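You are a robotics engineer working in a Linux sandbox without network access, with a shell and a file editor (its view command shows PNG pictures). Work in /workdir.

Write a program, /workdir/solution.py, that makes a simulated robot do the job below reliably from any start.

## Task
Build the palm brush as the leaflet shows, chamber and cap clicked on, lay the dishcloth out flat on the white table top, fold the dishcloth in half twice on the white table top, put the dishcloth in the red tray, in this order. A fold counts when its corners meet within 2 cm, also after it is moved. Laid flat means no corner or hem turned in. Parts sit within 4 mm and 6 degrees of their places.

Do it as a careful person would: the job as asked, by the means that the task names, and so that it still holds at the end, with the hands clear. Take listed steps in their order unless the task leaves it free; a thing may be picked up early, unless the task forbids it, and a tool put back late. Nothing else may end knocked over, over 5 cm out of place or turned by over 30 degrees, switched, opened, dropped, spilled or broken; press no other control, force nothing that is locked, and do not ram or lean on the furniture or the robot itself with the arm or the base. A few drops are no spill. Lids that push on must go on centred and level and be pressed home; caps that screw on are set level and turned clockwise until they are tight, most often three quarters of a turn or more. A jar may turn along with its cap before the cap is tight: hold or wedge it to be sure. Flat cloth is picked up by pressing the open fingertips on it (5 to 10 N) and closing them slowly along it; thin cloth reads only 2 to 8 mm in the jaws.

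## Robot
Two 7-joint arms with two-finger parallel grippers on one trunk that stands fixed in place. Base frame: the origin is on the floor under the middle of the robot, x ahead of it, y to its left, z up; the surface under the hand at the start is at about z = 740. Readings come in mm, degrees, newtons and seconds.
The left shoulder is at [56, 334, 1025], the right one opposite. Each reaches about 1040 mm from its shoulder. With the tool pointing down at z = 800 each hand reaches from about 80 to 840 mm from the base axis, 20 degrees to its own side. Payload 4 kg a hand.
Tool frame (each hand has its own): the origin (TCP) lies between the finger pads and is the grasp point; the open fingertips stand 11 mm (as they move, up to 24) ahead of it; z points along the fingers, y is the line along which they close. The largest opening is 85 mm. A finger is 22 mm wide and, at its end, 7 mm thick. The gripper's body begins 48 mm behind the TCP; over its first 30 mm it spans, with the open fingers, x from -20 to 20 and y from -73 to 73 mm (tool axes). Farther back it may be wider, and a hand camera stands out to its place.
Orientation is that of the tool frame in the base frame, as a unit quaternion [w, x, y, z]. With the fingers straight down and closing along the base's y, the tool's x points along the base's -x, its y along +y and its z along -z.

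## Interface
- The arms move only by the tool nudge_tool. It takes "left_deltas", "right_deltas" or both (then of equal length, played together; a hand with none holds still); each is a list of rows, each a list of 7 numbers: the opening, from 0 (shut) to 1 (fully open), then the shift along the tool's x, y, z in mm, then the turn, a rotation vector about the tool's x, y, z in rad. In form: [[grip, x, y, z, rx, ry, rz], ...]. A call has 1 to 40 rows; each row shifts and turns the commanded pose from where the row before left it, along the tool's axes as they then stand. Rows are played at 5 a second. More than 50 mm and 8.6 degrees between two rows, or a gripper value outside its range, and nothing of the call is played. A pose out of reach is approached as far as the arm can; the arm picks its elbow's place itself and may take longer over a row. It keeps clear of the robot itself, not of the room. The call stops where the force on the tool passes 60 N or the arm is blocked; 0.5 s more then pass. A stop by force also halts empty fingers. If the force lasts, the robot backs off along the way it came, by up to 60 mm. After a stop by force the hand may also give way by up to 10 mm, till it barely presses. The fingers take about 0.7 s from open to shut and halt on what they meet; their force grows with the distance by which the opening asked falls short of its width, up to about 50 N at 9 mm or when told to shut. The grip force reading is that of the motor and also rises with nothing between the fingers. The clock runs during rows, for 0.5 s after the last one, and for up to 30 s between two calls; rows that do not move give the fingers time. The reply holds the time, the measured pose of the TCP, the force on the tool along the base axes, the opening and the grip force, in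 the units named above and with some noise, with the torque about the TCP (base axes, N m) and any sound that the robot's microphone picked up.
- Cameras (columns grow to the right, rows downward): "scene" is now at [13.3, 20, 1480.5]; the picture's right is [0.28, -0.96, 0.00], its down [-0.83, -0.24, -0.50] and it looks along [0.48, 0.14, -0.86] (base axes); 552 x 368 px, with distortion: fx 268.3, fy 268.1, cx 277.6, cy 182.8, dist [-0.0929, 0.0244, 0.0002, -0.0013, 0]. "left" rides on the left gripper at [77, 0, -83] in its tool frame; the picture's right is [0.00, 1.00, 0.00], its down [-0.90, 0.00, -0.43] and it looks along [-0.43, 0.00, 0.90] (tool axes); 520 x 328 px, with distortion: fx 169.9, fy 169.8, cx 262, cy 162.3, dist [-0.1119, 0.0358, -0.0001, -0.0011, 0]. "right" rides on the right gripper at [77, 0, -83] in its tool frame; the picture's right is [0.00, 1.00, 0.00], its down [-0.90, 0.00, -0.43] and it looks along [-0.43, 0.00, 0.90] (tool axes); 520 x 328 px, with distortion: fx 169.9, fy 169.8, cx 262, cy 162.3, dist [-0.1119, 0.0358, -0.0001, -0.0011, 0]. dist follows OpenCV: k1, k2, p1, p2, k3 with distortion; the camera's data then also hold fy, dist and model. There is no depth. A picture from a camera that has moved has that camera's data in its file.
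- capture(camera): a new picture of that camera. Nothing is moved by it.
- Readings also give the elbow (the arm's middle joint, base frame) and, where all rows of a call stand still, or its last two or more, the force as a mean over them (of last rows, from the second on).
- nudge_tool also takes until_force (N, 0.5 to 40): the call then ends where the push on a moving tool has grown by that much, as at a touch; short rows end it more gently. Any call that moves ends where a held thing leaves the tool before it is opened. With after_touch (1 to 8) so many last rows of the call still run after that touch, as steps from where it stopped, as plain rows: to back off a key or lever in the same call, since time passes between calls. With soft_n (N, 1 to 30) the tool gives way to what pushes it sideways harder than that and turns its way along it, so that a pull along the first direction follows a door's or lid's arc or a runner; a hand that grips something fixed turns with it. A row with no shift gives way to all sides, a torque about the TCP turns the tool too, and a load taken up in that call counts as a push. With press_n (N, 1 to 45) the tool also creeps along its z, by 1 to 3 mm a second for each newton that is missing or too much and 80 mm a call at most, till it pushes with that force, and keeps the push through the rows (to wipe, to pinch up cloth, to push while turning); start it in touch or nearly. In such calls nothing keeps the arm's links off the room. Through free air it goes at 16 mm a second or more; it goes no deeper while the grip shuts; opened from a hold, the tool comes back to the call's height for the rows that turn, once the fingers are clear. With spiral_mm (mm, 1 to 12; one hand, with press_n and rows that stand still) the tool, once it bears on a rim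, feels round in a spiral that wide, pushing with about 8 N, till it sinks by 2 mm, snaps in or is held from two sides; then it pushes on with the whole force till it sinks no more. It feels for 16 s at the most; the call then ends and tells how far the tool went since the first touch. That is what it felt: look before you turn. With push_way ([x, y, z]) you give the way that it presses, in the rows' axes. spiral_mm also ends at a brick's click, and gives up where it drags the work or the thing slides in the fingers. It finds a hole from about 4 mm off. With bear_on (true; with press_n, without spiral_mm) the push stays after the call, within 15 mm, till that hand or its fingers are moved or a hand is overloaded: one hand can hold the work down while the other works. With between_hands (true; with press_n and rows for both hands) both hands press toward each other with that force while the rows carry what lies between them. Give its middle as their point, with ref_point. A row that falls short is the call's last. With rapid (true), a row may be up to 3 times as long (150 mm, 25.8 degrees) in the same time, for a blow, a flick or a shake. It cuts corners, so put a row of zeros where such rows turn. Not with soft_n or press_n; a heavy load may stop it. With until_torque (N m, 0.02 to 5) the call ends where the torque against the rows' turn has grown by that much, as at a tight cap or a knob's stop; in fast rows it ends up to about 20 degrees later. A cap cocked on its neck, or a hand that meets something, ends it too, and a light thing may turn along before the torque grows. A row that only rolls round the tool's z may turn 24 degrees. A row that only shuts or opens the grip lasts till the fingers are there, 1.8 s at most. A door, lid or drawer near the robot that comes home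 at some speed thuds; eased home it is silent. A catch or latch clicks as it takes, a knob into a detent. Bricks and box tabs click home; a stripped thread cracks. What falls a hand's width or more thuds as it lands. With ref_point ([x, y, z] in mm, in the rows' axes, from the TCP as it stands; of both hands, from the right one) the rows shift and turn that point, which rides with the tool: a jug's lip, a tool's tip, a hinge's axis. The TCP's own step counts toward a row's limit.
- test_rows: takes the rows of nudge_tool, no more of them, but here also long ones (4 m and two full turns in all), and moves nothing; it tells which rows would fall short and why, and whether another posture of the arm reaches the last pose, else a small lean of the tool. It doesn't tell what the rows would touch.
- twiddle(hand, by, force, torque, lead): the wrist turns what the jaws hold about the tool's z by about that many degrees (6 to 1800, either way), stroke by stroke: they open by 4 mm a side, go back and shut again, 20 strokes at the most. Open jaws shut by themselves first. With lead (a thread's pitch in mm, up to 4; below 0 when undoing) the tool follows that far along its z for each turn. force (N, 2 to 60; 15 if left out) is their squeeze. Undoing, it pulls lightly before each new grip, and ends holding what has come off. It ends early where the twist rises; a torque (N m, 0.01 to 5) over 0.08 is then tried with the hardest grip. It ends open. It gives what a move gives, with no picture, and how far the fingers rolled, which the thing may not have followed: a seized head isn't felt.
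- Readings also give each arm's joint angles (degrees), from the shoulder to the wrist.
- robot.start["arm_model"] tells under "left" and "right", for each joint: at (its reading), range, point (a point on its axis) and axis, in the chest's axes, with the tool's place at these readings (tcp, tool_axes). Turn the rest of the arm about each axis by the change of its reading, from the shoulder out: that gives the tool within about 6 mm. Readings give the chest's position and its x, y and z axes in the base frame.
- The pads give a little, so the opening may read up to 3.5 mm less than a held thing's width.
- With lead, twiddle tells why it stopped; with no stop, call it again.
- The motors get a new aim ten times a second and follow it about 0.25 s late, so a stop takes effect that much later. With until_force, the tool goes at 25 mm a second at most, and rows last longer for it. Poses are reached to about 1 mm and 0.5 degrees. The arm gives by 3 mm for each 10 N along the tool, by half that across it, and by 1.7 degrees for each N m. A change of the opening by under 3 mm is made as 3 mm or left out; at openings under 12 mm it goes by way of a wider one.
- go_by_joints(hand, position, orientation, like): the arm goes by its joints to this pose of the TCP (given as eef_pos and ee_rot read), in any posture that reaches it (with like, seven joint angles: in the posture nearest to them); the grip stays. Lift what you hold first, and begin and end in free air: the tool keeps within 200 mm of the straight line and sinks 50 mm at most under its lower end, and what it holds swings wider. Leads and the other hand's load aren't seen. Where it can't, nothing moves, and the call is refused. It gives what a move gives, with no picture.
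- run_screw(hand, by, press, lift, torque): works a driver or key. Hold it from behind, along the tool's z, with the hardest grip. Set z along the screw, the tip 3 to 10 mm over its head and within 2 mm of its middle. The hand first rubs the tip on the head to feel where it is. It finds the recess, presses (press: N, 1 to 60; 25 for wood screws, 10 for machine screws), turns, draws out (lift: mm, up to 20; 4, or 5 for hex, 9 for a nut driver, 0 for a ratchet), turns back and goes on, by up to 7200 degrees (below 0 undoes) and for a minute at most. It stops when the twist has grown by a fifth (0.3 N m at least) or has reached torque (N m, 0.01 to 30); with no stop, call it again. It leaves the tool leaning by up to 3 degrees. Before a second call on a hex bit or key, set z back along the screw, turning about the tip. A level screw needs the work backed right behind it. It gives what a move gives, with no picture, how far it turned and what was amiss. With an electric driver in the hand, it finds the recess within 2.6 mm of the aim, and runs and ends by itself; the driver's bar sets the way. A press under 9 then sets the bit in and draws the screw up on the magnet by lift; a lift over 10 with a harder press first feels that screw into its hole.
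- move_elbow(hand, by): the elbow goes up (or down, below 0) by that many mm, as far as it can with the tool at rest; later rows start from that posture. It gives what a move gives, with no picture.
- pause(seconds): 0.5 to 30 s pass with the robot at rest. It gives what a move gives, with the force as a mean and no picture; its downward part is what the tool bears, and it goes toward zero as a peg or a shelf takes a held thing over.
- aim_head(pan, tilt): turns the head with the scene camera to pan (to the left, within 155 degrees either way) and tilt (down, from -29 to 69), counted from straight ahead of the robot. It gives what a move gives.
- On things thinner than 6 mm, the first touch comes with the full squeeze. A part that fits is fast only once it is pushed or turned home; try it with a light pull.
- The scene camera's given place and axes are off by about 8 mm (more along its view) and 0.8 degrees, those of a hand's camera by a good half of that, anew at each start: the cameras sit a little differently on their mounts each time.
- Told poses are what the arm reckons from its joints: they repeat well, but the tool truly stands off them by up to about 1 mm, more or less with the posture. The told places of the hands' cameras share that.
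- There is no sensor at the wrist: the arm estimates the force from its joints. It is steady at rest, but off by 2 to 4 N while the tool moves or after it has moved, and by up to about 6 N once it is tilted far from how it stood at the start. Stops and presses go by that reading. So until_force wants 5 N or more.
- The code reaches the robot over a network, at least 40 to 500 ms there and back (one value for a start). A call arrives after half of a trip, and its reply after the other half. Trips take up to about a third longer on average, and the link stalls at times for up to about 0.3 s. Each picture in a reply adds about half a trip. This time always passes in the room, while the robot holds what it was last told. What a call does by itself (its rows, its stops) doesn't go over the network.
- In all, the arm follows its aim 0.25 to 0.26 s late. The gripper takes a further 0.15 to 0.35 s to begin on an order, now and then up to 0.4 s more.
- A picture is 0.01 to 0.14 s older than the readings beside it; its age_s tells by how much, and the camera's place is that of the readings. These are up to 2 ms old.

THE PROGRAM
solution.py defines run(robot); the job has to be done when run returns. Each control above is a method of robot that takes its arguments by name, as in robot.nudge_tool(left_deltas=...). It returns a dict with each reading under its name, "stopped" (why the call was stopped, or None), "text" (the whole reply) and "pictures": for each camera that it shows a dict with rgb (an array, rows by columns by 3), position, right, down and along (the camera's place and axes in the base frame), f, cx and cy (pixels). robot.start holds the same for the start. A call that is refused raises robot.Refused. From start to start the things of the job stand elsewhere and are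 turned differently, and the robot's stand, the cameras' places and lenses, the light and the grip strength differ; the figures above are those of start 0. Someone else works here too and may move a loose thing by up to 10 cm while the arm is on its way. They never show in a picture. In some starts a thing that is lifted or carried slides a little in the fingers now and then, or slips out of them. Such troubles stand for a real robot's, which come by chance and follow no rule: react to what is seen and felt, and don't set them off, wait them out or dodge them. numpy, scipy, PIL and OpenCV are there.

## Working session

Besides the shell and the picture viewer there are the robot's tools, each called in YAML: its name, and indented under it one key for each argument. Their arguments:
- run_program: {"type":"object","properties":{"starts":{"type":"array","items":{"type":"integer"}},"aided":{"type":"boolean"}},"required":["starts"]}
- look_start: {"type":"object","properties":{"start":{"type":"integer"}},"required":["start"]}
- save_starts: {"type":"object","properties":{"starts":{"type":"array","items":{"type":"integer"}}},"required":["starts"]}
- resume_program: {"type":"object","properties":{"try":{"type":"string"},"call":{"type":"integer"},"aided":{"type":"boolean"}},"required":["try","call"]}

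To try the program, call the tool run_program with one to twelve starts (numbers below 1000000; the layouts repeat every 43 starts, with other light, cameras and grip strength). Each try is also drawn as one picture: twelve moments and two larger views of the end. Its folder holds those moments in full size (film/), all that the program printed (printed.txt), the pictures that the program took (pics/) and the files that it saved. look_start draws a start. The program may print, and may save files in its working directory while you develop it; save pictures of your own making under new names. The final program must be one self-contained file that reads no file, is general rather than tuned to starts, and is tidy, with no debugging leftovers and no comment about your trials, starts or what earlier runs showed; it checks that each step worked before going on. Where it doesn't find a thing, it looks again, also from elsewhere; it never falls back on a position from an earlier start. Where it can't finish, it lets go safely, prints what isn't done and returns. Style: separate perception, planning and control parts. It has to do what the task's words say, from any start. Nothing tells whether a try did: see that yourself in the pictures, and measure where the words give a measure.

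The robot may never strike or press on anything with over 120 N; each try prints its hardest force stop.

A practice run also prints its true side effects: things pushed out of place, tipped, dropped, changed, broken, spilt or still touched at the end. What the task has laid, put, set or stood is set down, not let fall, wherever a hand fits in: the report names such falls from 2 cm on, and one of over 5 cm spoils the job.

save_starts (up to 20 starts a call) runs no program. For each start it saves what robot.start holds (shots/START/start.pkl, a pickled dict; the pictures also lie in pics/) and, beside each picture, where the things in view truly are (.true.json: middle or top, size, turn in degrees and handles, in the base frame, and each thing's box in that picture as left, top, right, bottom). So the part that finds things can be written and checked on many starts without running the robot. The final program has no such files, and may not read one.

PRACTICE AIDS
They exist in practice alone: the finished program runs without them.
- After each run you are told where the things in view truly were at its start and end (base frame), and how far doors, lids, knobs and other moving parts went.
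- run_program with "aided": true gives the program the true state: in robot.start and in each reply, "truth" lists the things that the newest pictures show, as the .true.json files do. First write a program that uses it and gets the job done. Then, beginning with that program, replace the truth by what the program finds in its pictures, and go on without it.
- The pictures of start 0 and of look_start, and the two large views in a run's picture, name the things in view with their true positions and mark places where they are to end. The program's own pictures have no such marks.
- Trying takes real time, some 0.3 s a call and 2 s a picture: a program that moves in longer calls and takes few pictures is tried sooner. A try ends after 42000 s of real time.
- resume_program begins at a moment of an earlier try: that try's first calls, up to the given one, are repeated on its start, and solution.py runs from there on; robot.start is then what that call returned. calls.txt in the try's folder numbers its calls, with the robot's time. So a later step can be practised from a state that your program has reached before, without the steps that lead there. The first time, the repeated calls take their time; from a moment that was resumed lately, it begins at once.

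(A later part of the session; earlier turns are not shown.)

```bash
cd /workdir && cat f/00_head.py f/10_geometry.py f/60_control.py
```

```text
"""Build the palm brush, lay the dishcloth flat, fold it twice and put it in the tray.

The file has five parts: geometry, perception (pictures to measurements), planning
(measurements to poses), control (poses to robot calls) and the job that joins them.
Lengths are in mm, angles in degrees, forces in N; places are in the base frame.
"""
import itertools
import math
from contextlib import suppress
from dataclasses import dataclass, field, replace
from functools import cached_property

import cv2
import numpy as np
from scipy.ndimage import gaussian_filter1d
from scipy.optimize import least_squares
from scipy.spatial import cKDTree
from scipy.spatial.transform import Rotation

HANDS = ("left", "right")
SIDE = {"left": 1, "right": -1}
SHOULDER = {"left": np.array([60.0, 330.0, 1025.0]), "right": np.array([60.0, -330.0, 1025.0])}
WRIST_TO_TCP = 309.5
WRIST_RANGE = (264.0, 722.0)  # usable distances from shoulder to wrist
CAMERA_ON_TOOL = np.array([77.0, 0.0, -83.0])
FULL_OPEN = 85.0
CRUISE_Z = 890.0  # fingertips at this height pass over everything on the table
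TABLE_Z = 740.0
WORK_AREA = ((260.0, -520.0), (840.0, 520.0))

TRAY_SIZE = (210.0, 200.0)
TRAY_RIM_Z = TABLE_Z + 28
TRAY_FLOOR_Z = TABLE_Z + 4
CLOTH_SIDE = 296.0
STRIPE_PITCH = CLOTH_SIDE / 6
STRIPE_WIDTH = STRIPE_PITCH / 4
LEAFLET_FOOT = 700.0  # leaflets may stand anywhere beyond this x
LEAFLET_SLOPE = 0.5  # how far a leaflet leans back for each mm of its height


class Trouble(Exception):
    """A step did not go as planned."""
# ======================================================================================
# Geometry
# ======================================================================================

POINTING_DOWN = np.diag([-1.0, 1.0, -1.0])


def norm(vector):
    return float(np.linalg.norm(vector))


def unit(vector):
    return np.asarray(vector, float) / max(norm(vector), 1e-9)


def heading(vector):
    return math.degrees(math.atan2(vector[1], vector[0]))


def toward(degrees):
    return np.array([math.cos(math.radians(degrees)), math.sin(math.radians(degrees))])


def left_of(vector):
    return np.array([-vector[1], vector[0]])


def wrap(degrees, period=360.0):
    return (degrees + period / 2) % period - period / 2


def at_height(xy, z):
    """Points of the plane, one or many, raised to height z."""
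    xy = np.asarray(xy, float)[..., :2]
    return np.concatenate([xy, np.broadcast_to(z, xy.shape[:-1])[..., None]], axis=-1)


def grid_of(low, high, cell):
    """Evenly spaced points of a rectangle, x along the rows."""
    return np.stack(np.meshgrid(np.arange(low[0], high[0], cell), np.arange(low[1], high[1], cell),
                                indexing="ij"), axis=-1).astype(float)


def turning(rotation_vector):
    return cv2.Rodrigues(np.radians(np.asarray(rotation_vector, float)))[0]


def finger_reach(width):
    """How far the fingertips stand ahead of the TCP at this opening."""
    return math.sqrt(57.15 ** 2 - (width / 2 - 5.8) ** 2) - 33.05


@dataclass(frozen=True)
class Pose:
    """A hand's place and opening.

    The hand is turned by yaw about the vertical (not wrapped, since the wrist cannot spin
    freely; at 0 its camera is on the robot's side), then its wrist leans along the
    horizontal vector lean, whose length is the angle.
    """

    tcp: np.ndarray
    yaw: float
    lean: np.ndarray = field(default_factory=lambda: np.zeros(2))
    width: float = 0.0

    @cached_property
    def axes(self):
        return turning([*left_of(self.lean), 0]) @ turning([0, 0, self.yaw]) @ POINTING_DOWN

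    @property
    def tip(self):
        return self.tcp + self.axes[:, 2] * finger_reach(self.width)

    @property
    def wrist(self):
        return self.tcp - self.axes[:, 2] * WRIST_TO_TCP

    @staticmethod
    def at_tip(tip, yaw, lean=(0, 0), width=0.0):
        """The pose whose fingertips are centred on tip."""
        pose = Pose(np.asarray(tip, float), yaw, np.asarray(lean, float), width)
        return pose.shifted(-pose.axes[:, 2] * finger_reach(width))

    def shifted(self, shift):
        return replace(self, tcp=self.tcp + shift)

    def raised(self, rise):
        return self.shifted([0, 0, rise])

    def tip_at(self, z):
        return self.raised(z - self.tip[2])

    def opened(self, width):
        """The same place for the TCP, at another opening."""
        return replace(self, width=width)

    def spread(self, width):
        """The same place for the fingertips, at another opening."""
        return Pose.at_tip(self.tip, self.yaw, self.lean, width)

    def blend(self, other, share):
        def mix(a, b):
            return a + (b - a) * share
        return Pose(mix(self.tcp, other.tcp), mix(self.yaw, other.yaw),
                    mix(self.lean, other.lean), mix(self.width, other.width))


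def wrist_turn(hand, place, yaw):
    """How far this yaw winds the wrist from its stop: from 0 to about 345 degrees."""
    return SIDE[hand] * (yaw - heading(np.asarray(place)[:2] - SHOULDER[hand][:2]))


def unwound(hand, place, yaw):
    """The value of this yaw that the hand's wrist can take at this place."""
    turn = wrist_turn(hand, place, yaw)
    return yaw + SIDE[hand] * ((turn + 10) % 360 - 10 - turn)


def tool_axes(reading, hand):
    w, x, y, z = reading[hand + "_ee_rot"]
    return Rotation.from_quat([x, y, z, w]).as_matrix()
# ======================================================================================
# Control
# ======================================================================================

class Arms:
    """Moves the two hands along straight lines and keeps the latest readings."""

    def __init__(self, robot):
        self.robot = robot
        self.reading = dict(robot.start)
        self.asked_width = {hand: min(self.width(hand), FULL_OPEN) for hand in HANDS}
        self.mount_error = {camera: np.zeros(6) for camera in (*HANDS, "scene")}
        self.calls = self.snaps = 0

    def call(self, control, **arguments):
        try:
            reply = getattr(self.robot, control)(**arguments)
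        except self.robot.Refused as refusal:
            raise Trouble(f"the robot refused: {refusal}") from refusal
        self.reading.update(reply)
        self.calls += 1
        self.snaps += sum(line.startswith("heard") and ("snap" in line or "click" in line)
                          for line in reply["text"].splitlines())
        return reply

    # Readings

    def width(self, hand):
        return self.reading[hand + "_grip_width"]

    def squeeze(self, hand):
        return self.reading[hand + "_grasp_force"]

    def force(self, hand):
        return np.array(self.reading[hand + "_wrist_force"], float)

    def joints(self, hand):
        return np.array(self.reading[hand + "_joint angles"], float)

    def pose(self, hand):
        axes = tool_axes(self.reading, hand)
        lean = unit(-axes[:2, 2]) * math.degrees(math.acos(min(1.0, -axes[2, 2])))
        upright = turning([*left_of(lean), 0]).T @ axes
        tcp, yaw = np.array(self.reading[hand + "_eef_pos"], float), heading(upright[:2, 1]) - 90
        missing = 180 - self.joints(hand)[[4, 6]].sum() - wrist_turn(hand, tcp, yaw)
        return Pose(tcp, yaw + SIDE[hand] * 360 * round(missing / 360), lean, self.asked_width[hand])

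    def look(self, camera):
        reply = self.call("capture", camera=camera)
        tool = None if camera == "scene" else self.pose(camera).opened(self.width(camera))
        return View(reply["pictures"][camera], self.mount_error[camera], tool)

    # Moves

    @staticmethod
    def _row(before, after):
        shift = before.axes.T @ (after.tcp - before.tcp)
        turn = Rotation.from_matrix(before.axes.T @ after.axes).as_rotvec()
        return [float(x) for x in (np.clip(after.width / FULL_OPEN, 0, 1), *shift, *turn)]

    def _steps(self, way, step, turn):
        """Cut a way, a list of {hand: pose}, into the poses of single rows."""
        now = {hand: self.pose(hand) for hand in HANDS if any(hand in stop for stop in way)}
        steps = [now]
        for stop in way:
            goal = {**now, **stop}
            count = 1
            for hand in now:
                a, b = now[hand], goal[hand]
                angle = math.hypot(b.yaw - a.yaw, norm(b.lean - a.lean))
                count = max(count, math.ceil(norm(b.tcp - a.tcp) / step), math.ceil(angle / turn))
            steps += [{hand: now[hand].blend(goal[hand], (i + 1) / count) for hand in now}
                      for i in range(count)]
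            now = goal
        return steps

    def _rows(self, steps):
        return {hand + "_deltas": [self._row(a[hand], b[hand]) for a, b in zip(steps, steps[1:])]
                for hand in steps[0]}

    def _play(self, steps, **options):
        """Play the steps; return the reason if they were cut short."""
        for first in range(0, len(steps) - 1, 40):
            part = steps[first:first + 41]
            self.call("nudge_tool", **self._rows(part), **options)
            self.asked_width.update({hand: pose.width for hand, pose in part[-1].items()})
            if self.reading["stopped"]:
                return self.reading["stopped"]
            if "out of reach" in self.reading["text"]:
                return "out of reach"
        return None

    def _distance(self, hand, pose):
        """How far the hand is from a pose; a degree counts like a millimetre."""
        turn = Rotation.from_matrix(tool_axes(self.reading, hand).T @ pose.axes).magnitude()
        return norm(pose.tcp - self.reading[hand + "_eef_pos"]) + math.degrees(turn)

    def move(self, *way, step=30.0, turn=6.0, within=8.0, **options):
        """Go through the stops of a way. Raise Trouble if the hands do not arrive."""
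        steps = self._steps(way, step, turn)
        reason = self._play(steps, **options)
        for _ in range(3):
            if reason and "left the tool" in reason:
                gaps = [sum(self._distance(hand, pose) + abs(pose.width - self.width(hand))
                            for hand, pose in stop.items()) for stop in steps[:-1]]
                steps = self._steps(steps[int(np.argmin(gaps)) + 1:], step, turn)
                reason = self._play(steps, **options)
        if reason and any(self._distance(hand, pose) > within for hand, pose in steps[-1].items()):
            raise Trouble(f"a move ended early ({reason})")

    def travel(self, *way):
        """Move quickly through free air."""
        self.move(*way, step=46.0, turn=8.0)

    def settle(self, goal, step=15.0):
        """Move, then take out what error is left."""
        self.move(goal, step=step)
        if any(norm(self.pose(hand).tcp - pose.tcp) > 0.6 for hand, pose in goal.items()):
            self.move(goal)

    def fly(self, goal, over=CRUISE_Z):
        """Go up until the fingertips are at height over, across, and down to the goal.

        Hands that would come close on the way go across farther apart.
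        """
        def high(poses, apart=0):
            return {hand: reaching(hand, pose.tip_at(max(pose.tip[2], over)).shifted([0, SIDE[hand] * apart, 0]))
                    for hand, pose in poses.items()}
        now = {hand: self.pose(hand) for hand in goal}
        way = [high(now), high(goal)]
        if len(goal) == 2 and min(map(gap_between, self._steps(way, 46.0, 16.0))) < 20:
            way[1:1] = high(now, 60), high(goal, 60)
        self.travel(*way, goal)

    def rise(self, hands, by):
        self.move({hand: reaching(hand, self.pose(hand).raised(by)) for hand in hands}, step=15.0)

    def park(self):
        """Take the empty hands out to the sides, in their usual postures."""
        def astray(hand):
            return self._distance(hand, parked(hand)) > 10
        goal = {hand: parked(hand) for hand in HANDS if astray(hand) and not self.wound(hand)}
        if goal:
            with suppress(Trouble):
                self.fly(goal)
        for hand in HANDS:
            if astray(hand) or self.wound(hand):
                self.unwind(hand)
        self.raise_elbows(30)

    def wound(self, hand):
        """Whether the wrist has passed over to its other bend, or the arm is much twisted."""
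        _, _, upper_arm, _, forearm, wrist, _ = self.joints(hand)
        return wrist < 0 or abs(forearm) > 100 or abs(upper_arm) > 85

    def unwind(self, hand):
        """Go up, then by the joints to the parking place."""
        with suppress(Trouble):
            self.rise([hand], max(CRUISE_Z + 50 - self.pose(hand).tip[2], 0))
        goal = parked(hand)
        joints = [-SIDE[hand] * heading(goal.tcp[:2] - SHOULDER[hand][:2]), 20, 0, 90, 0, 70,
                  180 - wrist_turn(hand, goal.tcp, goal.yaw)]
        x, y, z, w = Rotation.from_matrix(goal.axes).as_quat()
        self.call("go_by_joints", hand=hand, position=goal.tcp.tolist(), orientation=[w, x, y, z], like=joints)

    def elbow_swing(self, hand):
        """The angle by which the elbow has swung aside from above the line from shoulder to wrist."""
        line = unit(self.pose(hand).wrist - SHOULDER[hand])
        elbow, up = (unit(np.cross(line, way)) for way in (self.reading[hand + "_elbow"] - SHOULDER[hand], [0, 0, 1]))
        return math.degrees(math.acos(np.clip(elbow @ up, -1, 1)))

    def raise_elbows(self, beyond):
        for hand in HANDS:
            if self.elbow_swing(hand) > beyond:
                with suppress(Trouble):
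                    self.call("move_elbow", hand=hand, by=300)

    # Fingers and forces

    def holds(self, hand):
        return self.asked_width[hand] < self.width(hand) - 0.8 and self.squeeze(hand) > 5

    def set_width(self, hands, width):
        self.move({hand: self.pose(hand).opened(width) for hand in hands})

    def press(self, hands, force, widths, shifts=None):
        """Push along the fingers with this force while they go through these openings.

        With shifts, each hand slides that far over the table from the fourth row on.
        """
        rows = {}
        for hand in hands:
            step = self.pose(hand).axes.T @ at_height(shifts[hand], 0.0) / (len(widths) - 3) if shifts else np.zeros(3)
            rows[hand + "_deltas"] = [[float(width) / FULL_OPEN, *(step * (row >= 3)).tolist(), 0, 0, 0]
                                      for row, width in enumerate(widths)]
        self.call("nudge_tool", **rows, press_n=force)
        self.asked_width.update({hand: float(widths[-1]) for hand in hands})

    def press_along(self, way, force):
        """Push along the fingers with this force, then go through the stops of a way that starts where the hands are."""
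        steps = [way[0]] * 3 + way
        self.call("nudge_tool", **self._rows(steps), press_n=force)

    def press_down(self, hand, force, rows, shift=(0, 0)):
        """Push straight down, however the hand leans, while shifting it a little."""
        axes = self.pose(hand).axes
        step = axes.T @ at_height(shift, 0.0) / 3
        grip = self.asked_width[hand] / FULL_OPEN
        deltas = [[grip, *(step * (row < 3)).tolist(), 0, 0, 0] for row in range(rows)]
        self.call("nudge_tool", **{hand + "_deltas": deltas}, press_n=force, push_way=(-axes[2]).tolist())

    def push_until_snap(self, hand):
        """Push down harder and harder, making up for the arm's outward give, then ease off."""
        give = unit(self.pose(hand).tcp[:2] - SHOULDER[hand][:2]) * 0.13
        snaps, pushed = self.snaps, 0.0
        for force in (8, 18, 27, 36, 45):
            if self.snaps == snaps:
                self.press_down(hand, force, 7, -give * (force - pushed))
                pushed = force
        if self.snaps == snaps and not self.reading["stopped"]:
            self.move({hand: self.pose(hand).raised(-3)}, step=1.0)
        self.move({hand: self.pose(hand).shifted(at_height(give * pushed, 0.3 * pushed + 2))}, step=4.0)
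```

```bash
cd /workdir && cat f/54_clothplan.py f/50_reach.py
```

```text
class Bench:
    """The free part of the white table and what stands around it."""

    def __init__(self, table, tray, brush):
        self.table, self.tray = table, tray
        rim = np.vstack([np.linspace(a, b, 30) for a, b in zip(tray.corners, np.roll(tray.corners, 1, axis=0))])
        beside = grid_of((table.front + 270, table.right - 130), (800, table.right - 29), 20.0).reshape(-1, 2)
        self.columns = np.vstack([at_height(rim, TRAY_RIM_Z), at_height(beside, TABLE_Z + 42),
                                  columns_of(brush, DISH.diameter / 2, TABLE_Z + DISH.height),
                                  columns_of(brush, HEAD.diameter / 2, BRUSH_TOP_Z)])
        self._nearest = cKDTree(self.columns[:, :2])

    @cached_property
    def middle(self):
        """The middle of the place where the cloth is spread."""
        return plan_lay(WIDE_HOLD, SPREADING, self).centre

    @cached_property
    def lane(self):
        """The y at which there is most room to fold the cloth from the front edge."""
        def merit(y):
            hold = SideHold(np.array([self.table.front - EDGE_GAP, y]), 90.0, CLOTH_SIDE / 2 - 2 * SIDE_BITE)
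            target = hold.ahead(CLOTH_SIDE - 22)
            gap = min(map(self.clearance, hold.entering() + hold.flipping(target) + target.leaving(ON_TABLE)))
            strain = max(abs(pose.lean[0]) for stop in hold.entering() for pose in stop.values())
            return min(gap, 25) - 10 * strain - 0.03 * abs(y - FIRST_FOLD.home[1])
        return float(max(np.arange(self.table.right + 110, -170, 10), key=merit))

    def room(self, points):
        """The least distance from any of these points to an edge of the free table."""
        x, y = points.T
        edges = np.minimum.reduce([x - self.table.front, y - self.table.right, LEAFLET_FOOT + 10 - x])
        return float(np.minimum(edges, self._nearest.query(points)[0]).min())

    def clearance(self, poses):
        """The least distance from the hands to their surroundings and to each other."""
        gaps = [Obstacles(self.columns, pose.tip[:2]).clearance(pose) for pose in poses.values()]
        return min(*gaps, gap_between(poses)) if len(poses) == 2 else gaps[0]


def pitched(hand, pose):
    """The pose, leant about its closing line as reach demands; the lowest ends of the fingertips stay put."""
    pitch = reaching(hand, pose, toward(pose.yaw)).lean - pose.lean
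    return Pose.at_tip(pose.tip + tip_edge(pitch), pose.yaw, pose.lean + pitch, pose.width)


@dataclass(frozen=True)
class Hold:
    """How the hands have the cloth between them; line is the heading from the right hand to the left."""

    turns: tuple  # each hand's yaw, less the line
    span: float
    middle: np.ndarray = None
    line: float = 90.0
    way: int = 1  # the cloth is laid down toward line + 90 * way
    aside: float = 0.0  # how far to the left of the hands' middle it hangs

    @property
    def forward(self):
        return toward(self.line + 90 * self.way)

    def _ideal(self, z, lean, width):
        for hand, turn in zip(HANDS, self.turns):
            tip = self.middle + toward(self.line) * SIDE[hand] * self.span / 2
            yield hand, Pose.at_tip(at_height(tip, z), self.line + turn, self.forward * lean, width)

    def poses(self, z, lean=0.0, width=0.0):
        """Both hands with their wrists leaning forward, more or less as reach demands."""
        return {hand: reaching(hand, pose, self.forward if lean else None) for hand, pose in self._ideal(z, lean, width)}

    def pinches(self, z, lean, width):
        """Both hands about to take the cloth."""
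        return {hand: pitched(hand, pose) for hand, pose in self._ideal(z, lean, width)}

    def between(self, left, right):
        return replace(self, span=norm(left - right), middle=(left + right) / 2, line=heading(left - right))


OPEN_CORNER = 0.8  # the quality from which a corner counts as lying open
CORNER_FLAP, CORNER_BITE = 20.0, 48.0  # the cloth beyond the fingers and between them
SMOOTHED = 50.0  # the length of a stroke that smooths a corner
WIDE_HOLD = Hold((0, -180), CLOTH_SIDE - 24)  # cameras toward each other


@dataclass(frozen=True)
class Stroke:
    """The way of the fingertips as they lay the cloth down and leave it.

    Its stops are (mm ahead of where they let go, height, forward lean).
    """

    down: tuple
    opening: float
    away: tuple
    covers: tuple  # the laid cloth's extent: behind, ahead and across
    home: tuple = ()  # where its middle lies best for the next step
    lines: tuple = ()


SPREADING = Stroke(((-305, 300, 0), (-290, 272, 0), (-225, 228, 0), (-25, 22, 0), (0, 7, 0)), 35,
                   ((0, 40, 0),), (262, 34, 296), (492, -220), (90,))
FIRST_FOLD = Stroke(((-270, 160, 0), (-155, 122, 5), (-25, 32, 18), (0, 9, 25)), 26,
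                    ((20, 22, 25), (20, 70, 10)), (128, 20, 296), (430, -220), (5,))


@dataclass(frozen=True)
class Lay:
    """A stroke placed on the table; the hold is that at which the hands let go."""

    hold: Hold
    stroke: Stroke

    @staticmethod
    def around(centre, line, hold, stroke):
        """The lay that leaves the cloth's middle at centre."""
        hold = replace(hold, line=line)
        return Lay(replace(hold, middle=2 * centre - Lay(replace(hold, middle=centre), stroke).centre), stroke)

    @property
    def centre(self):
        hold, (behind, ahead, _) = self.hold, self.stroke.covers
        return hold.middle + hold.forward * (ahead - behind) / 2 + toward(hold.line) * hold.aside

    def _hold_at(self, ahead):
        return replace(self.hold, middle=self.hold.middle + self.hold.forward * ahead)

    def stops(self, stops, width=0.0):
        return [self._hold_at(ahead).poses(TABLE_Z + height, lean, width) for ahead, height, lean in stops]

    def way_from(self, hold):
        """The stops that lead from above where the cloth was taken to the start of the stroke."""
        ahead, height, lean = self.stroke.down[0]
        start = self._hold_at(ahead)
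        return [replace(start, middle=hold.middle + (start.middle - hold.middle) * share,
                        line=hold.line + (start.line - hold.line) * share).poses(TABLE_Z + height, lean * share)
                for share in (0, 0.25, 0.5, 0.75, 1)]

    def footprint(self):
        behind, ahead, across = self.stroke.covers
        shares = grid_of((-0.5, -0.5), (0.51, 0.51), 0.1).reshape(-1, 2)
        return self.centre + shares * [behind + ahead, across] @ [self.hold.forward, toward(self.hold.line)]

    def ease(self, bench):
        """The hands' least clearance on the way, less a charge for leaning otherwise than planned."""
        stroke = self.stroke
        try:
            stops = self.stops([stroke.down[0]]) + self.stops([stroke.down[-1], stroke.away[0]], stroke.opening)
        except Trouble:
            return -100.0
        strain = max(abs(norm(pose.lean) - stroke.down[-1][2]) for pose in stops[1].values())
        return min(12.0, *(bench.clearance(stop) for stop in stops)) - 0.3 * strain * (stroke is not SPREADING)


def plan_lay(hold, stroke, bench):
    """The best place on the table for a stroke."""
    lays = [Lay.around(np.array(stroke.home) + shift, line, hold, stroke) for line in stroke.lines
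            for shift in grid_of((-45, -210), (76, 1), 15.0).reshape(-1, 2)]
    ranked = sorted(((1.5 * min(bench.room(lay.footprint()), 32) - 0.08 * norm(lay.centre - stroke.home)
                      - 0.3 * abs(lay.centre[0] - stroke.home[0]) * (stroke is SPREADING)
                      - 0.1 * abs(lay.hold.line - stroke.lines[0]), lay) for lay in lays), key=lambda pair: -pair[0])
    best = -math.inf, None
    for merit, lay in ranked:
        if merit + 2 * 12 > best[0]:
            best = max(best, (merit + 2 * lay.ease(bench), lay), key=lambda pair: pair[0])
    return best[1]


def hold_across(frame):
    """The hold just inside the middles of the flat cloth's left and right hems."""
    left, right = frame.middles[[1, 3]]
    inset = unit(left - right) * 12
    return WIDE_HOLD.between(left - inset, right + inset)


def closing_along(hand, place, way, width, roll=0.0):
    """The poses that the hand can take on the table at a place, closing along this way."""
    poses = []
    for yaw in (heading(way) + 90, heading(way) - 90):
        pose = Pose.at_tip(at_height(place, TABLE_Z + 8), unwound(hand, place, yaw), way * roll, width)
        if 8 < wrist_turn(hand, place, pose.yaw) < 335:
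            with suppress(Trouble):
                poses.append(pitched(hand, pose))
    return poses


def corner_pinches(hand, corner):
    """The poses that close along a corner's diagonal.

    The cloth creases readily across the corners where a pale hem meets a blue one, so both fingers
    go on it there and leave the tip free. At the stiffer corners the outer finger stays on the table.
    """
    flap, roll = (-12.0, 2.2) if corner.even else (CORNER_FLAP, 0.0)
    return closing_along(hand, corner.place - corner.outward * (flap + CORNER_BITE / 2), corner.outward, CORNER_BITE, roll)


def plan_smoothing(hand, corner, outward, bench):
    """The closed hand just inside a corner, from where it can open out over the tip; None if there is no room."""
    def merit(pose):
        gap = min(12.0, *(bench.clearance({hand: pose.shifted(at_height(outward * (width / 2 + 6), -8)).spread(width)})
                          for width in np.linspace(0, SMOOTHED, 6)))
        return gap - 0.01 * abs(wrist_turn(hand, pose.tcp, pose.yaw) - 170)
    best = max(closing_along(hand, corner - outward * 36, outward, 0.0), key=merit, default=None)
    return best if best and merit(best) > 2 else None


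def corner_pairs(cloth):
    """Pairs of corners (left, right) to hang the cloth from, best first, each with its merit and way to lay."""
    pairs = []
    for left, right in itertools.permutations(cloth.extremes(), 2):
        across = left.place - right.place
        skew, span = abs(wrap(heading(across) - 90)), norm(across)
        if skew < 65 and 120 < span < CLOTH_SIDE + 25:
            way = -1 if left_of(across) @ (cloth.centre - right.place) > 0 else 1
            beyond = ((cloth.outline - right.place) @ left_of(unit(across)) * way).max()
            merit = left.quality + right.quality + span / 400 - beyond / 150 - skew / 200 - 0.1 * way
            pairs.append((merit, way, (left, right)))
    return sorted(pairs, key=lambda pair: -pair[0])


def plan_hanging(corners, way, centre, bench):
    """The pinches at two corners and the hold that hangs the cloth from them; None if there is no room."""
    plans = []
    for pair in itertools.product(*map(corner_pinches, HANDS, corners)):
        yaws = [pose.yaw + wrap(SIDE[hand] * (90 + 45 * way) - heading(corner.outward))
                for hand, pose, corner in zip(HANDS, pair, corners)]
        left, right = (pose.tip[:2] for pose in pair)
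        hold = Hold(tuple(yaw - 90 for yaw in yaws), min(norm(left - right), 230), (left + right) / 2,
                    way=way, aside=24.0 * (corners[1].even - corners[0].even))
        pinches = dict(zip(HANDS, pair))
        turns = [wrist_turn(hand, [x, centre[1] + SIDE[hand] * 120], yaw) for x in (335, 650) for hand, yaw in zip(HANDS, yaws)]
        gap = min(bench.clearance(pinches), bench.clearance(replace(hold, middle=centre).poses(1000)))
        if gap > 6 and all(5 < turn < 338 for turn in turns) and max(norm(pose.lean) for pose in pair) < 32:
            winding = sum(abs(abs(yaw) - 90) for yaw in yaws)
            plans.append((min(gap, 20) - 0.02 * winding, pinches, hold))
    return max(plans, key=lambda plan: plan[0])[1:] if plans else None


def plans_for_spreading(cloth, bench, clean):
    """Pinches and holds for hanging the cloth, best first; if clean, only by neighbouring corners that lie open."""
    for _, way, (left, right) in corner_pairs(cloth):
        if not clean or (min(left.quality, right.quality) >= OPEN_CORNER and left.even != right.even):
            plan = plan_hanging((left, right), way, bench.middle, bench)
            if plan:
                yield plan


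def plan_trail(hand, direction, bench):
    """The stops that hang the cloth from one hand and draw it out on the table."""
    yaw = unwound(hand, bench.middle, direction + SIDE[hand] * 90)
    return [{hand: reaching(hand, Pose.at_tip(at_height(bench.middle + toward(direction) * ahead, TABLE_Z + height), yaw))}
            for ahead, height in ((-150, 430), (-160, 385), (-115, 300), (150, 22), (170, 7))]


def sliding(poses, shifts):
    """The stops of a straight slide."""
    count = math.ceil(max(map(norm, shifts)) / 12)
    return [{hand: pose.shifted(at_height(shift * share, 0.0)) for (hand, pose), shift in zip(poses.items(), shifts)}
            for share in np.linspace(0, 1, count + 1)]


def plan_presses(starts, ends, bench):
    """The stops by which the closed hands can slide between these places, clear of all else; or None."""
    options, apart = [], min(norm(left - right) for left, right in (starts, ends))
    for hand, start, end in zip(HANDS, starts, ends):
        away = unit(unit(start - starts.mean(axis=0)) + [0, SIDE[hand]]) * 15 * ramp(apart, 240, 140)
        poses = []
        for yaw in usable_yaws(hand, start, 45)[1:]:
            lean = max((reaching(hand, Pose.at_tip(at_height(place, TABLE_Z), yaw, away)).lean for place in (start, end)),
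                       key=lambda lean: norm(lean - away))
            poses.append([Pose.at_tip(at_height(place, TABLE_Z + 10), yaw, lean) for place in (start, end)])
        options.append(poses)

    def gap(pair):
        return min(bench.clearance(dict(zip(HANDS, stop))) for stop in zip(*pair))
    best = max(itertools.product(*options), key=lambda pair: min(gap(pair), 15)
               - 0.02 * sum(abs(way[0].yaw - SIDE[hand] * 120) for hand, way in zip(HANDS, pair)))
    return sliding({hand: way[0] for hand, way in zip(HANDS, best)}, ends - starts) if gap(best) > 6 else None


def plan_drawing(cloth, bench):
    """The stops that draw two tips of the cloth apart and away from the rest of it, and their mean shift; or None."""
    for _, way, corners in corner_pairs(cloth)[:6]:
        starts = np.array([corner.place - corner.outward * 12 for corner in corners])
        x = np.clip(-way * ((-way * starts[:, 0]).max() + 25), bench.table.front + 60, 640)
        ends = np.array([[x, bench.middle[1] + SIDE[hand] * 135] for hand in HANDS])
        stops = plan_presses(starts, ends, bench)
        if stops and np.linalg.norm(ends - starts, axis=1).max() > 20:
            return stops, (ends - starts).mean(axis=0)
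    return None


def plan_slide(cloth, bench):
    """Where to slide a heap: toward the robot, so that its far corners trail out of it."""
    x = np.clip(cloth.centre[0] - 140, max(bench.table.front + 110, 400), 470)
    return np.array([x, min(max(cloth.centre[1], bench.table.right + 190), bench.middle[1])])


def plan_fetch(cloth, bench):
    """The right hand's pinch on the cloth that keeps best clear of the tray's rim."""
    places = (cloth.outline[::25] + cloth.centre) / 2
    poses = [pitched("right", Pose.at_tip(at_height(place, TRAY_FLOOR_Z + 12), yaw, width=40.0))
             for place in places for yaw in usable_yaws("right", place, 60)[1:4]]
    return max(poses, key=lambda pose: bench.clearance({"right": pose}))


def survey_poses(centre, z):
    """Both hands above the cloth, each camera taking in one half of it."""
    return {hand: camera_above(hand, centre + [0, SIDE[hand] * 68], z, SIDE[hand] * 90, 0.0) for hand in HANDS}
# ======================================================================================
# Planning
# ======================================================================================

def within_reach(hand, pose):
    distance = norm(pose.wrist - SHOULDER[hand])
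    return WRIST_RANGE[0] <= distance <= WRIST_RANGE[1]


def reaching(hand, pose, along=None):
    """The pose, leant about the fingertips as little as reach demands.

    It leans either way along the given line, or else along the line to the hand's shoulder.
    """
    along = unit(SHOULDER[hand][:2] - pose.tcp[:2]) if along is None else along
    tip = pose.tip
    for angle in sorted(range(-60, 61), key=abs):
        leant = Pose.at_tip(tip, pose.yaw, pose.lean + along * angle, pose.width)
        if within_reach(hand, leant) and norm(leant.lean) < 70:
            return leant
    raise Trouble(f"the {hand} hand cannot reach there")


def tip_edge(pitch):
    """The shift that puts the lowest ends of pitched fingertips where their middles were."""
    return at_height(-unit(pitch) * min(6.0, 1.5 * norm(pitch)), 0.2 * norm(pitch))


def usable_yaws(hand, place, step=15):
    """The yaws that the hand's wrist can take at a place."""
    bearing = heading(np.asarray(place)[:2] - SHOULDER[hand][:2])
    return [bearing + SIDE[hand] * turn for turn in range(15, 321, step)]


def nearer_hand(place):
    return min(HANDS, key=lambda hand: norm(place[:2] - SHOULDER[hand][:2]))


def parked(hand):
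    """Out to the side, where the hand hides nothing from the head's camera."""
    return Pose.at_tip([390, SIDE[hand] * 600, 1030], SIDE[hand] * 150, width=FULL_OPEN)


def camera_above(hand, place, tip_z, yaw, width):
    """The pose that holds the hand's camera straight above a place."""
    pose = Pose.at_tip(at_height(place + toward(yaw) * CAMERA_ON_TOOL[0], tip_z), yaw, width=width)
    for _ in range(3):
        pose = reaching(hand, Pose.at_tip(pose.tip, yaw, width=width))
        pose = pose.shifted(at_height(place - (pose.tcp + pose.axes @ CAMERA_ON_TOOL)[:2], 0.0))
    return reaching(hand, pose)


def hand_spheres(pose):
    """Spheres that cover the hand: their centres and radii."""
    half, tip = pose.width / 2, finger_reach(pose.width)
    spheres = [[*CAMERA_ON_TOOL + [0, 0, -12], 32], [0, 0, -100, 42], [0, 0, -160, 46], [0, 0, -60, 24]]
    for side in (-1, 1):
        spheres += [[x, side * (half + 4), tip - 5, 5] for x in (-6, 6)]
        spheres += [[0, side * (half + 5), tip - 22, 11], [0, side * (half + 15), tip - 45, 14],
                    [0, side * (48 + 0.26 * half), -52, 16]]
    spheres = np.array(spheres, float)
    return pose.tcp + spheres[:, :3] @ pose.axes.T, spheres[:, 3]


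def gap_between(poses):
    """The least distance between the two hands."""
    (here, radii), (there, others) = map(hand_spheres, poses.values())
    return float((np.linalg.norm(here[:, None] - there, axis=-1) - radii[:, None] - others).min())


class Obstacles:
    """Upright columns (x, y, top), and the leaflets, which lean back behind whatever is farthest."""

    def __init__(self, columns, target):
        columns = np.asarray(columns, float).reshape(-1, 3)
        self.columns = columns[np.linalg.norm(columns[:, :2] - target, axis=1) < 330]
        self.leaflet_foot = max(LEAFLET_FOOT, target[0] + 45)

    def clearance(self, pose):
        """The least distance from the hand to an obstacle, 40 mm at most."""
        centres, radii = hand_spheres(pose)
        behind = self.leaflet_foot + LEAFLET_SLOPE * (centres[:, 2] - TABLE_Z) - centres[:, 0]
        gaps = behind / math.hypot(1, LEAFLET_SLOPE)
        if len(self.columns):
            offsets = centres[:, None] - self.columns
            offsets[..., 2] = np.maximum(offsets[..., 2], 0)
            gaps = np.minimum(gaps, np.linalg.norm(offsets, axis=-1).min(axis=1))
        return min(40.0, float((gaps - radii).min()))


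def plan_view(hand, place, tip_z, yaw, width, obstacles):
    """A clear pose for looking straight down at a place, with about this yaw if possible."""
    poses = [camera_above(hand, place, tip_z, other, width) for other in [yaw, *usable_yaws(hand, place, 30)]]
    poses = [pose for pose in poses if 5 < wrist_turn(hand, pose.tcp, pose.yaw) < 330]
    return max(poses, key=lambda pose: min(obstacles.clearance(pose), 15)
               - 0.02 * abs(pose.yaw - yaw) - 0.4 * norm(pose.lean))
```

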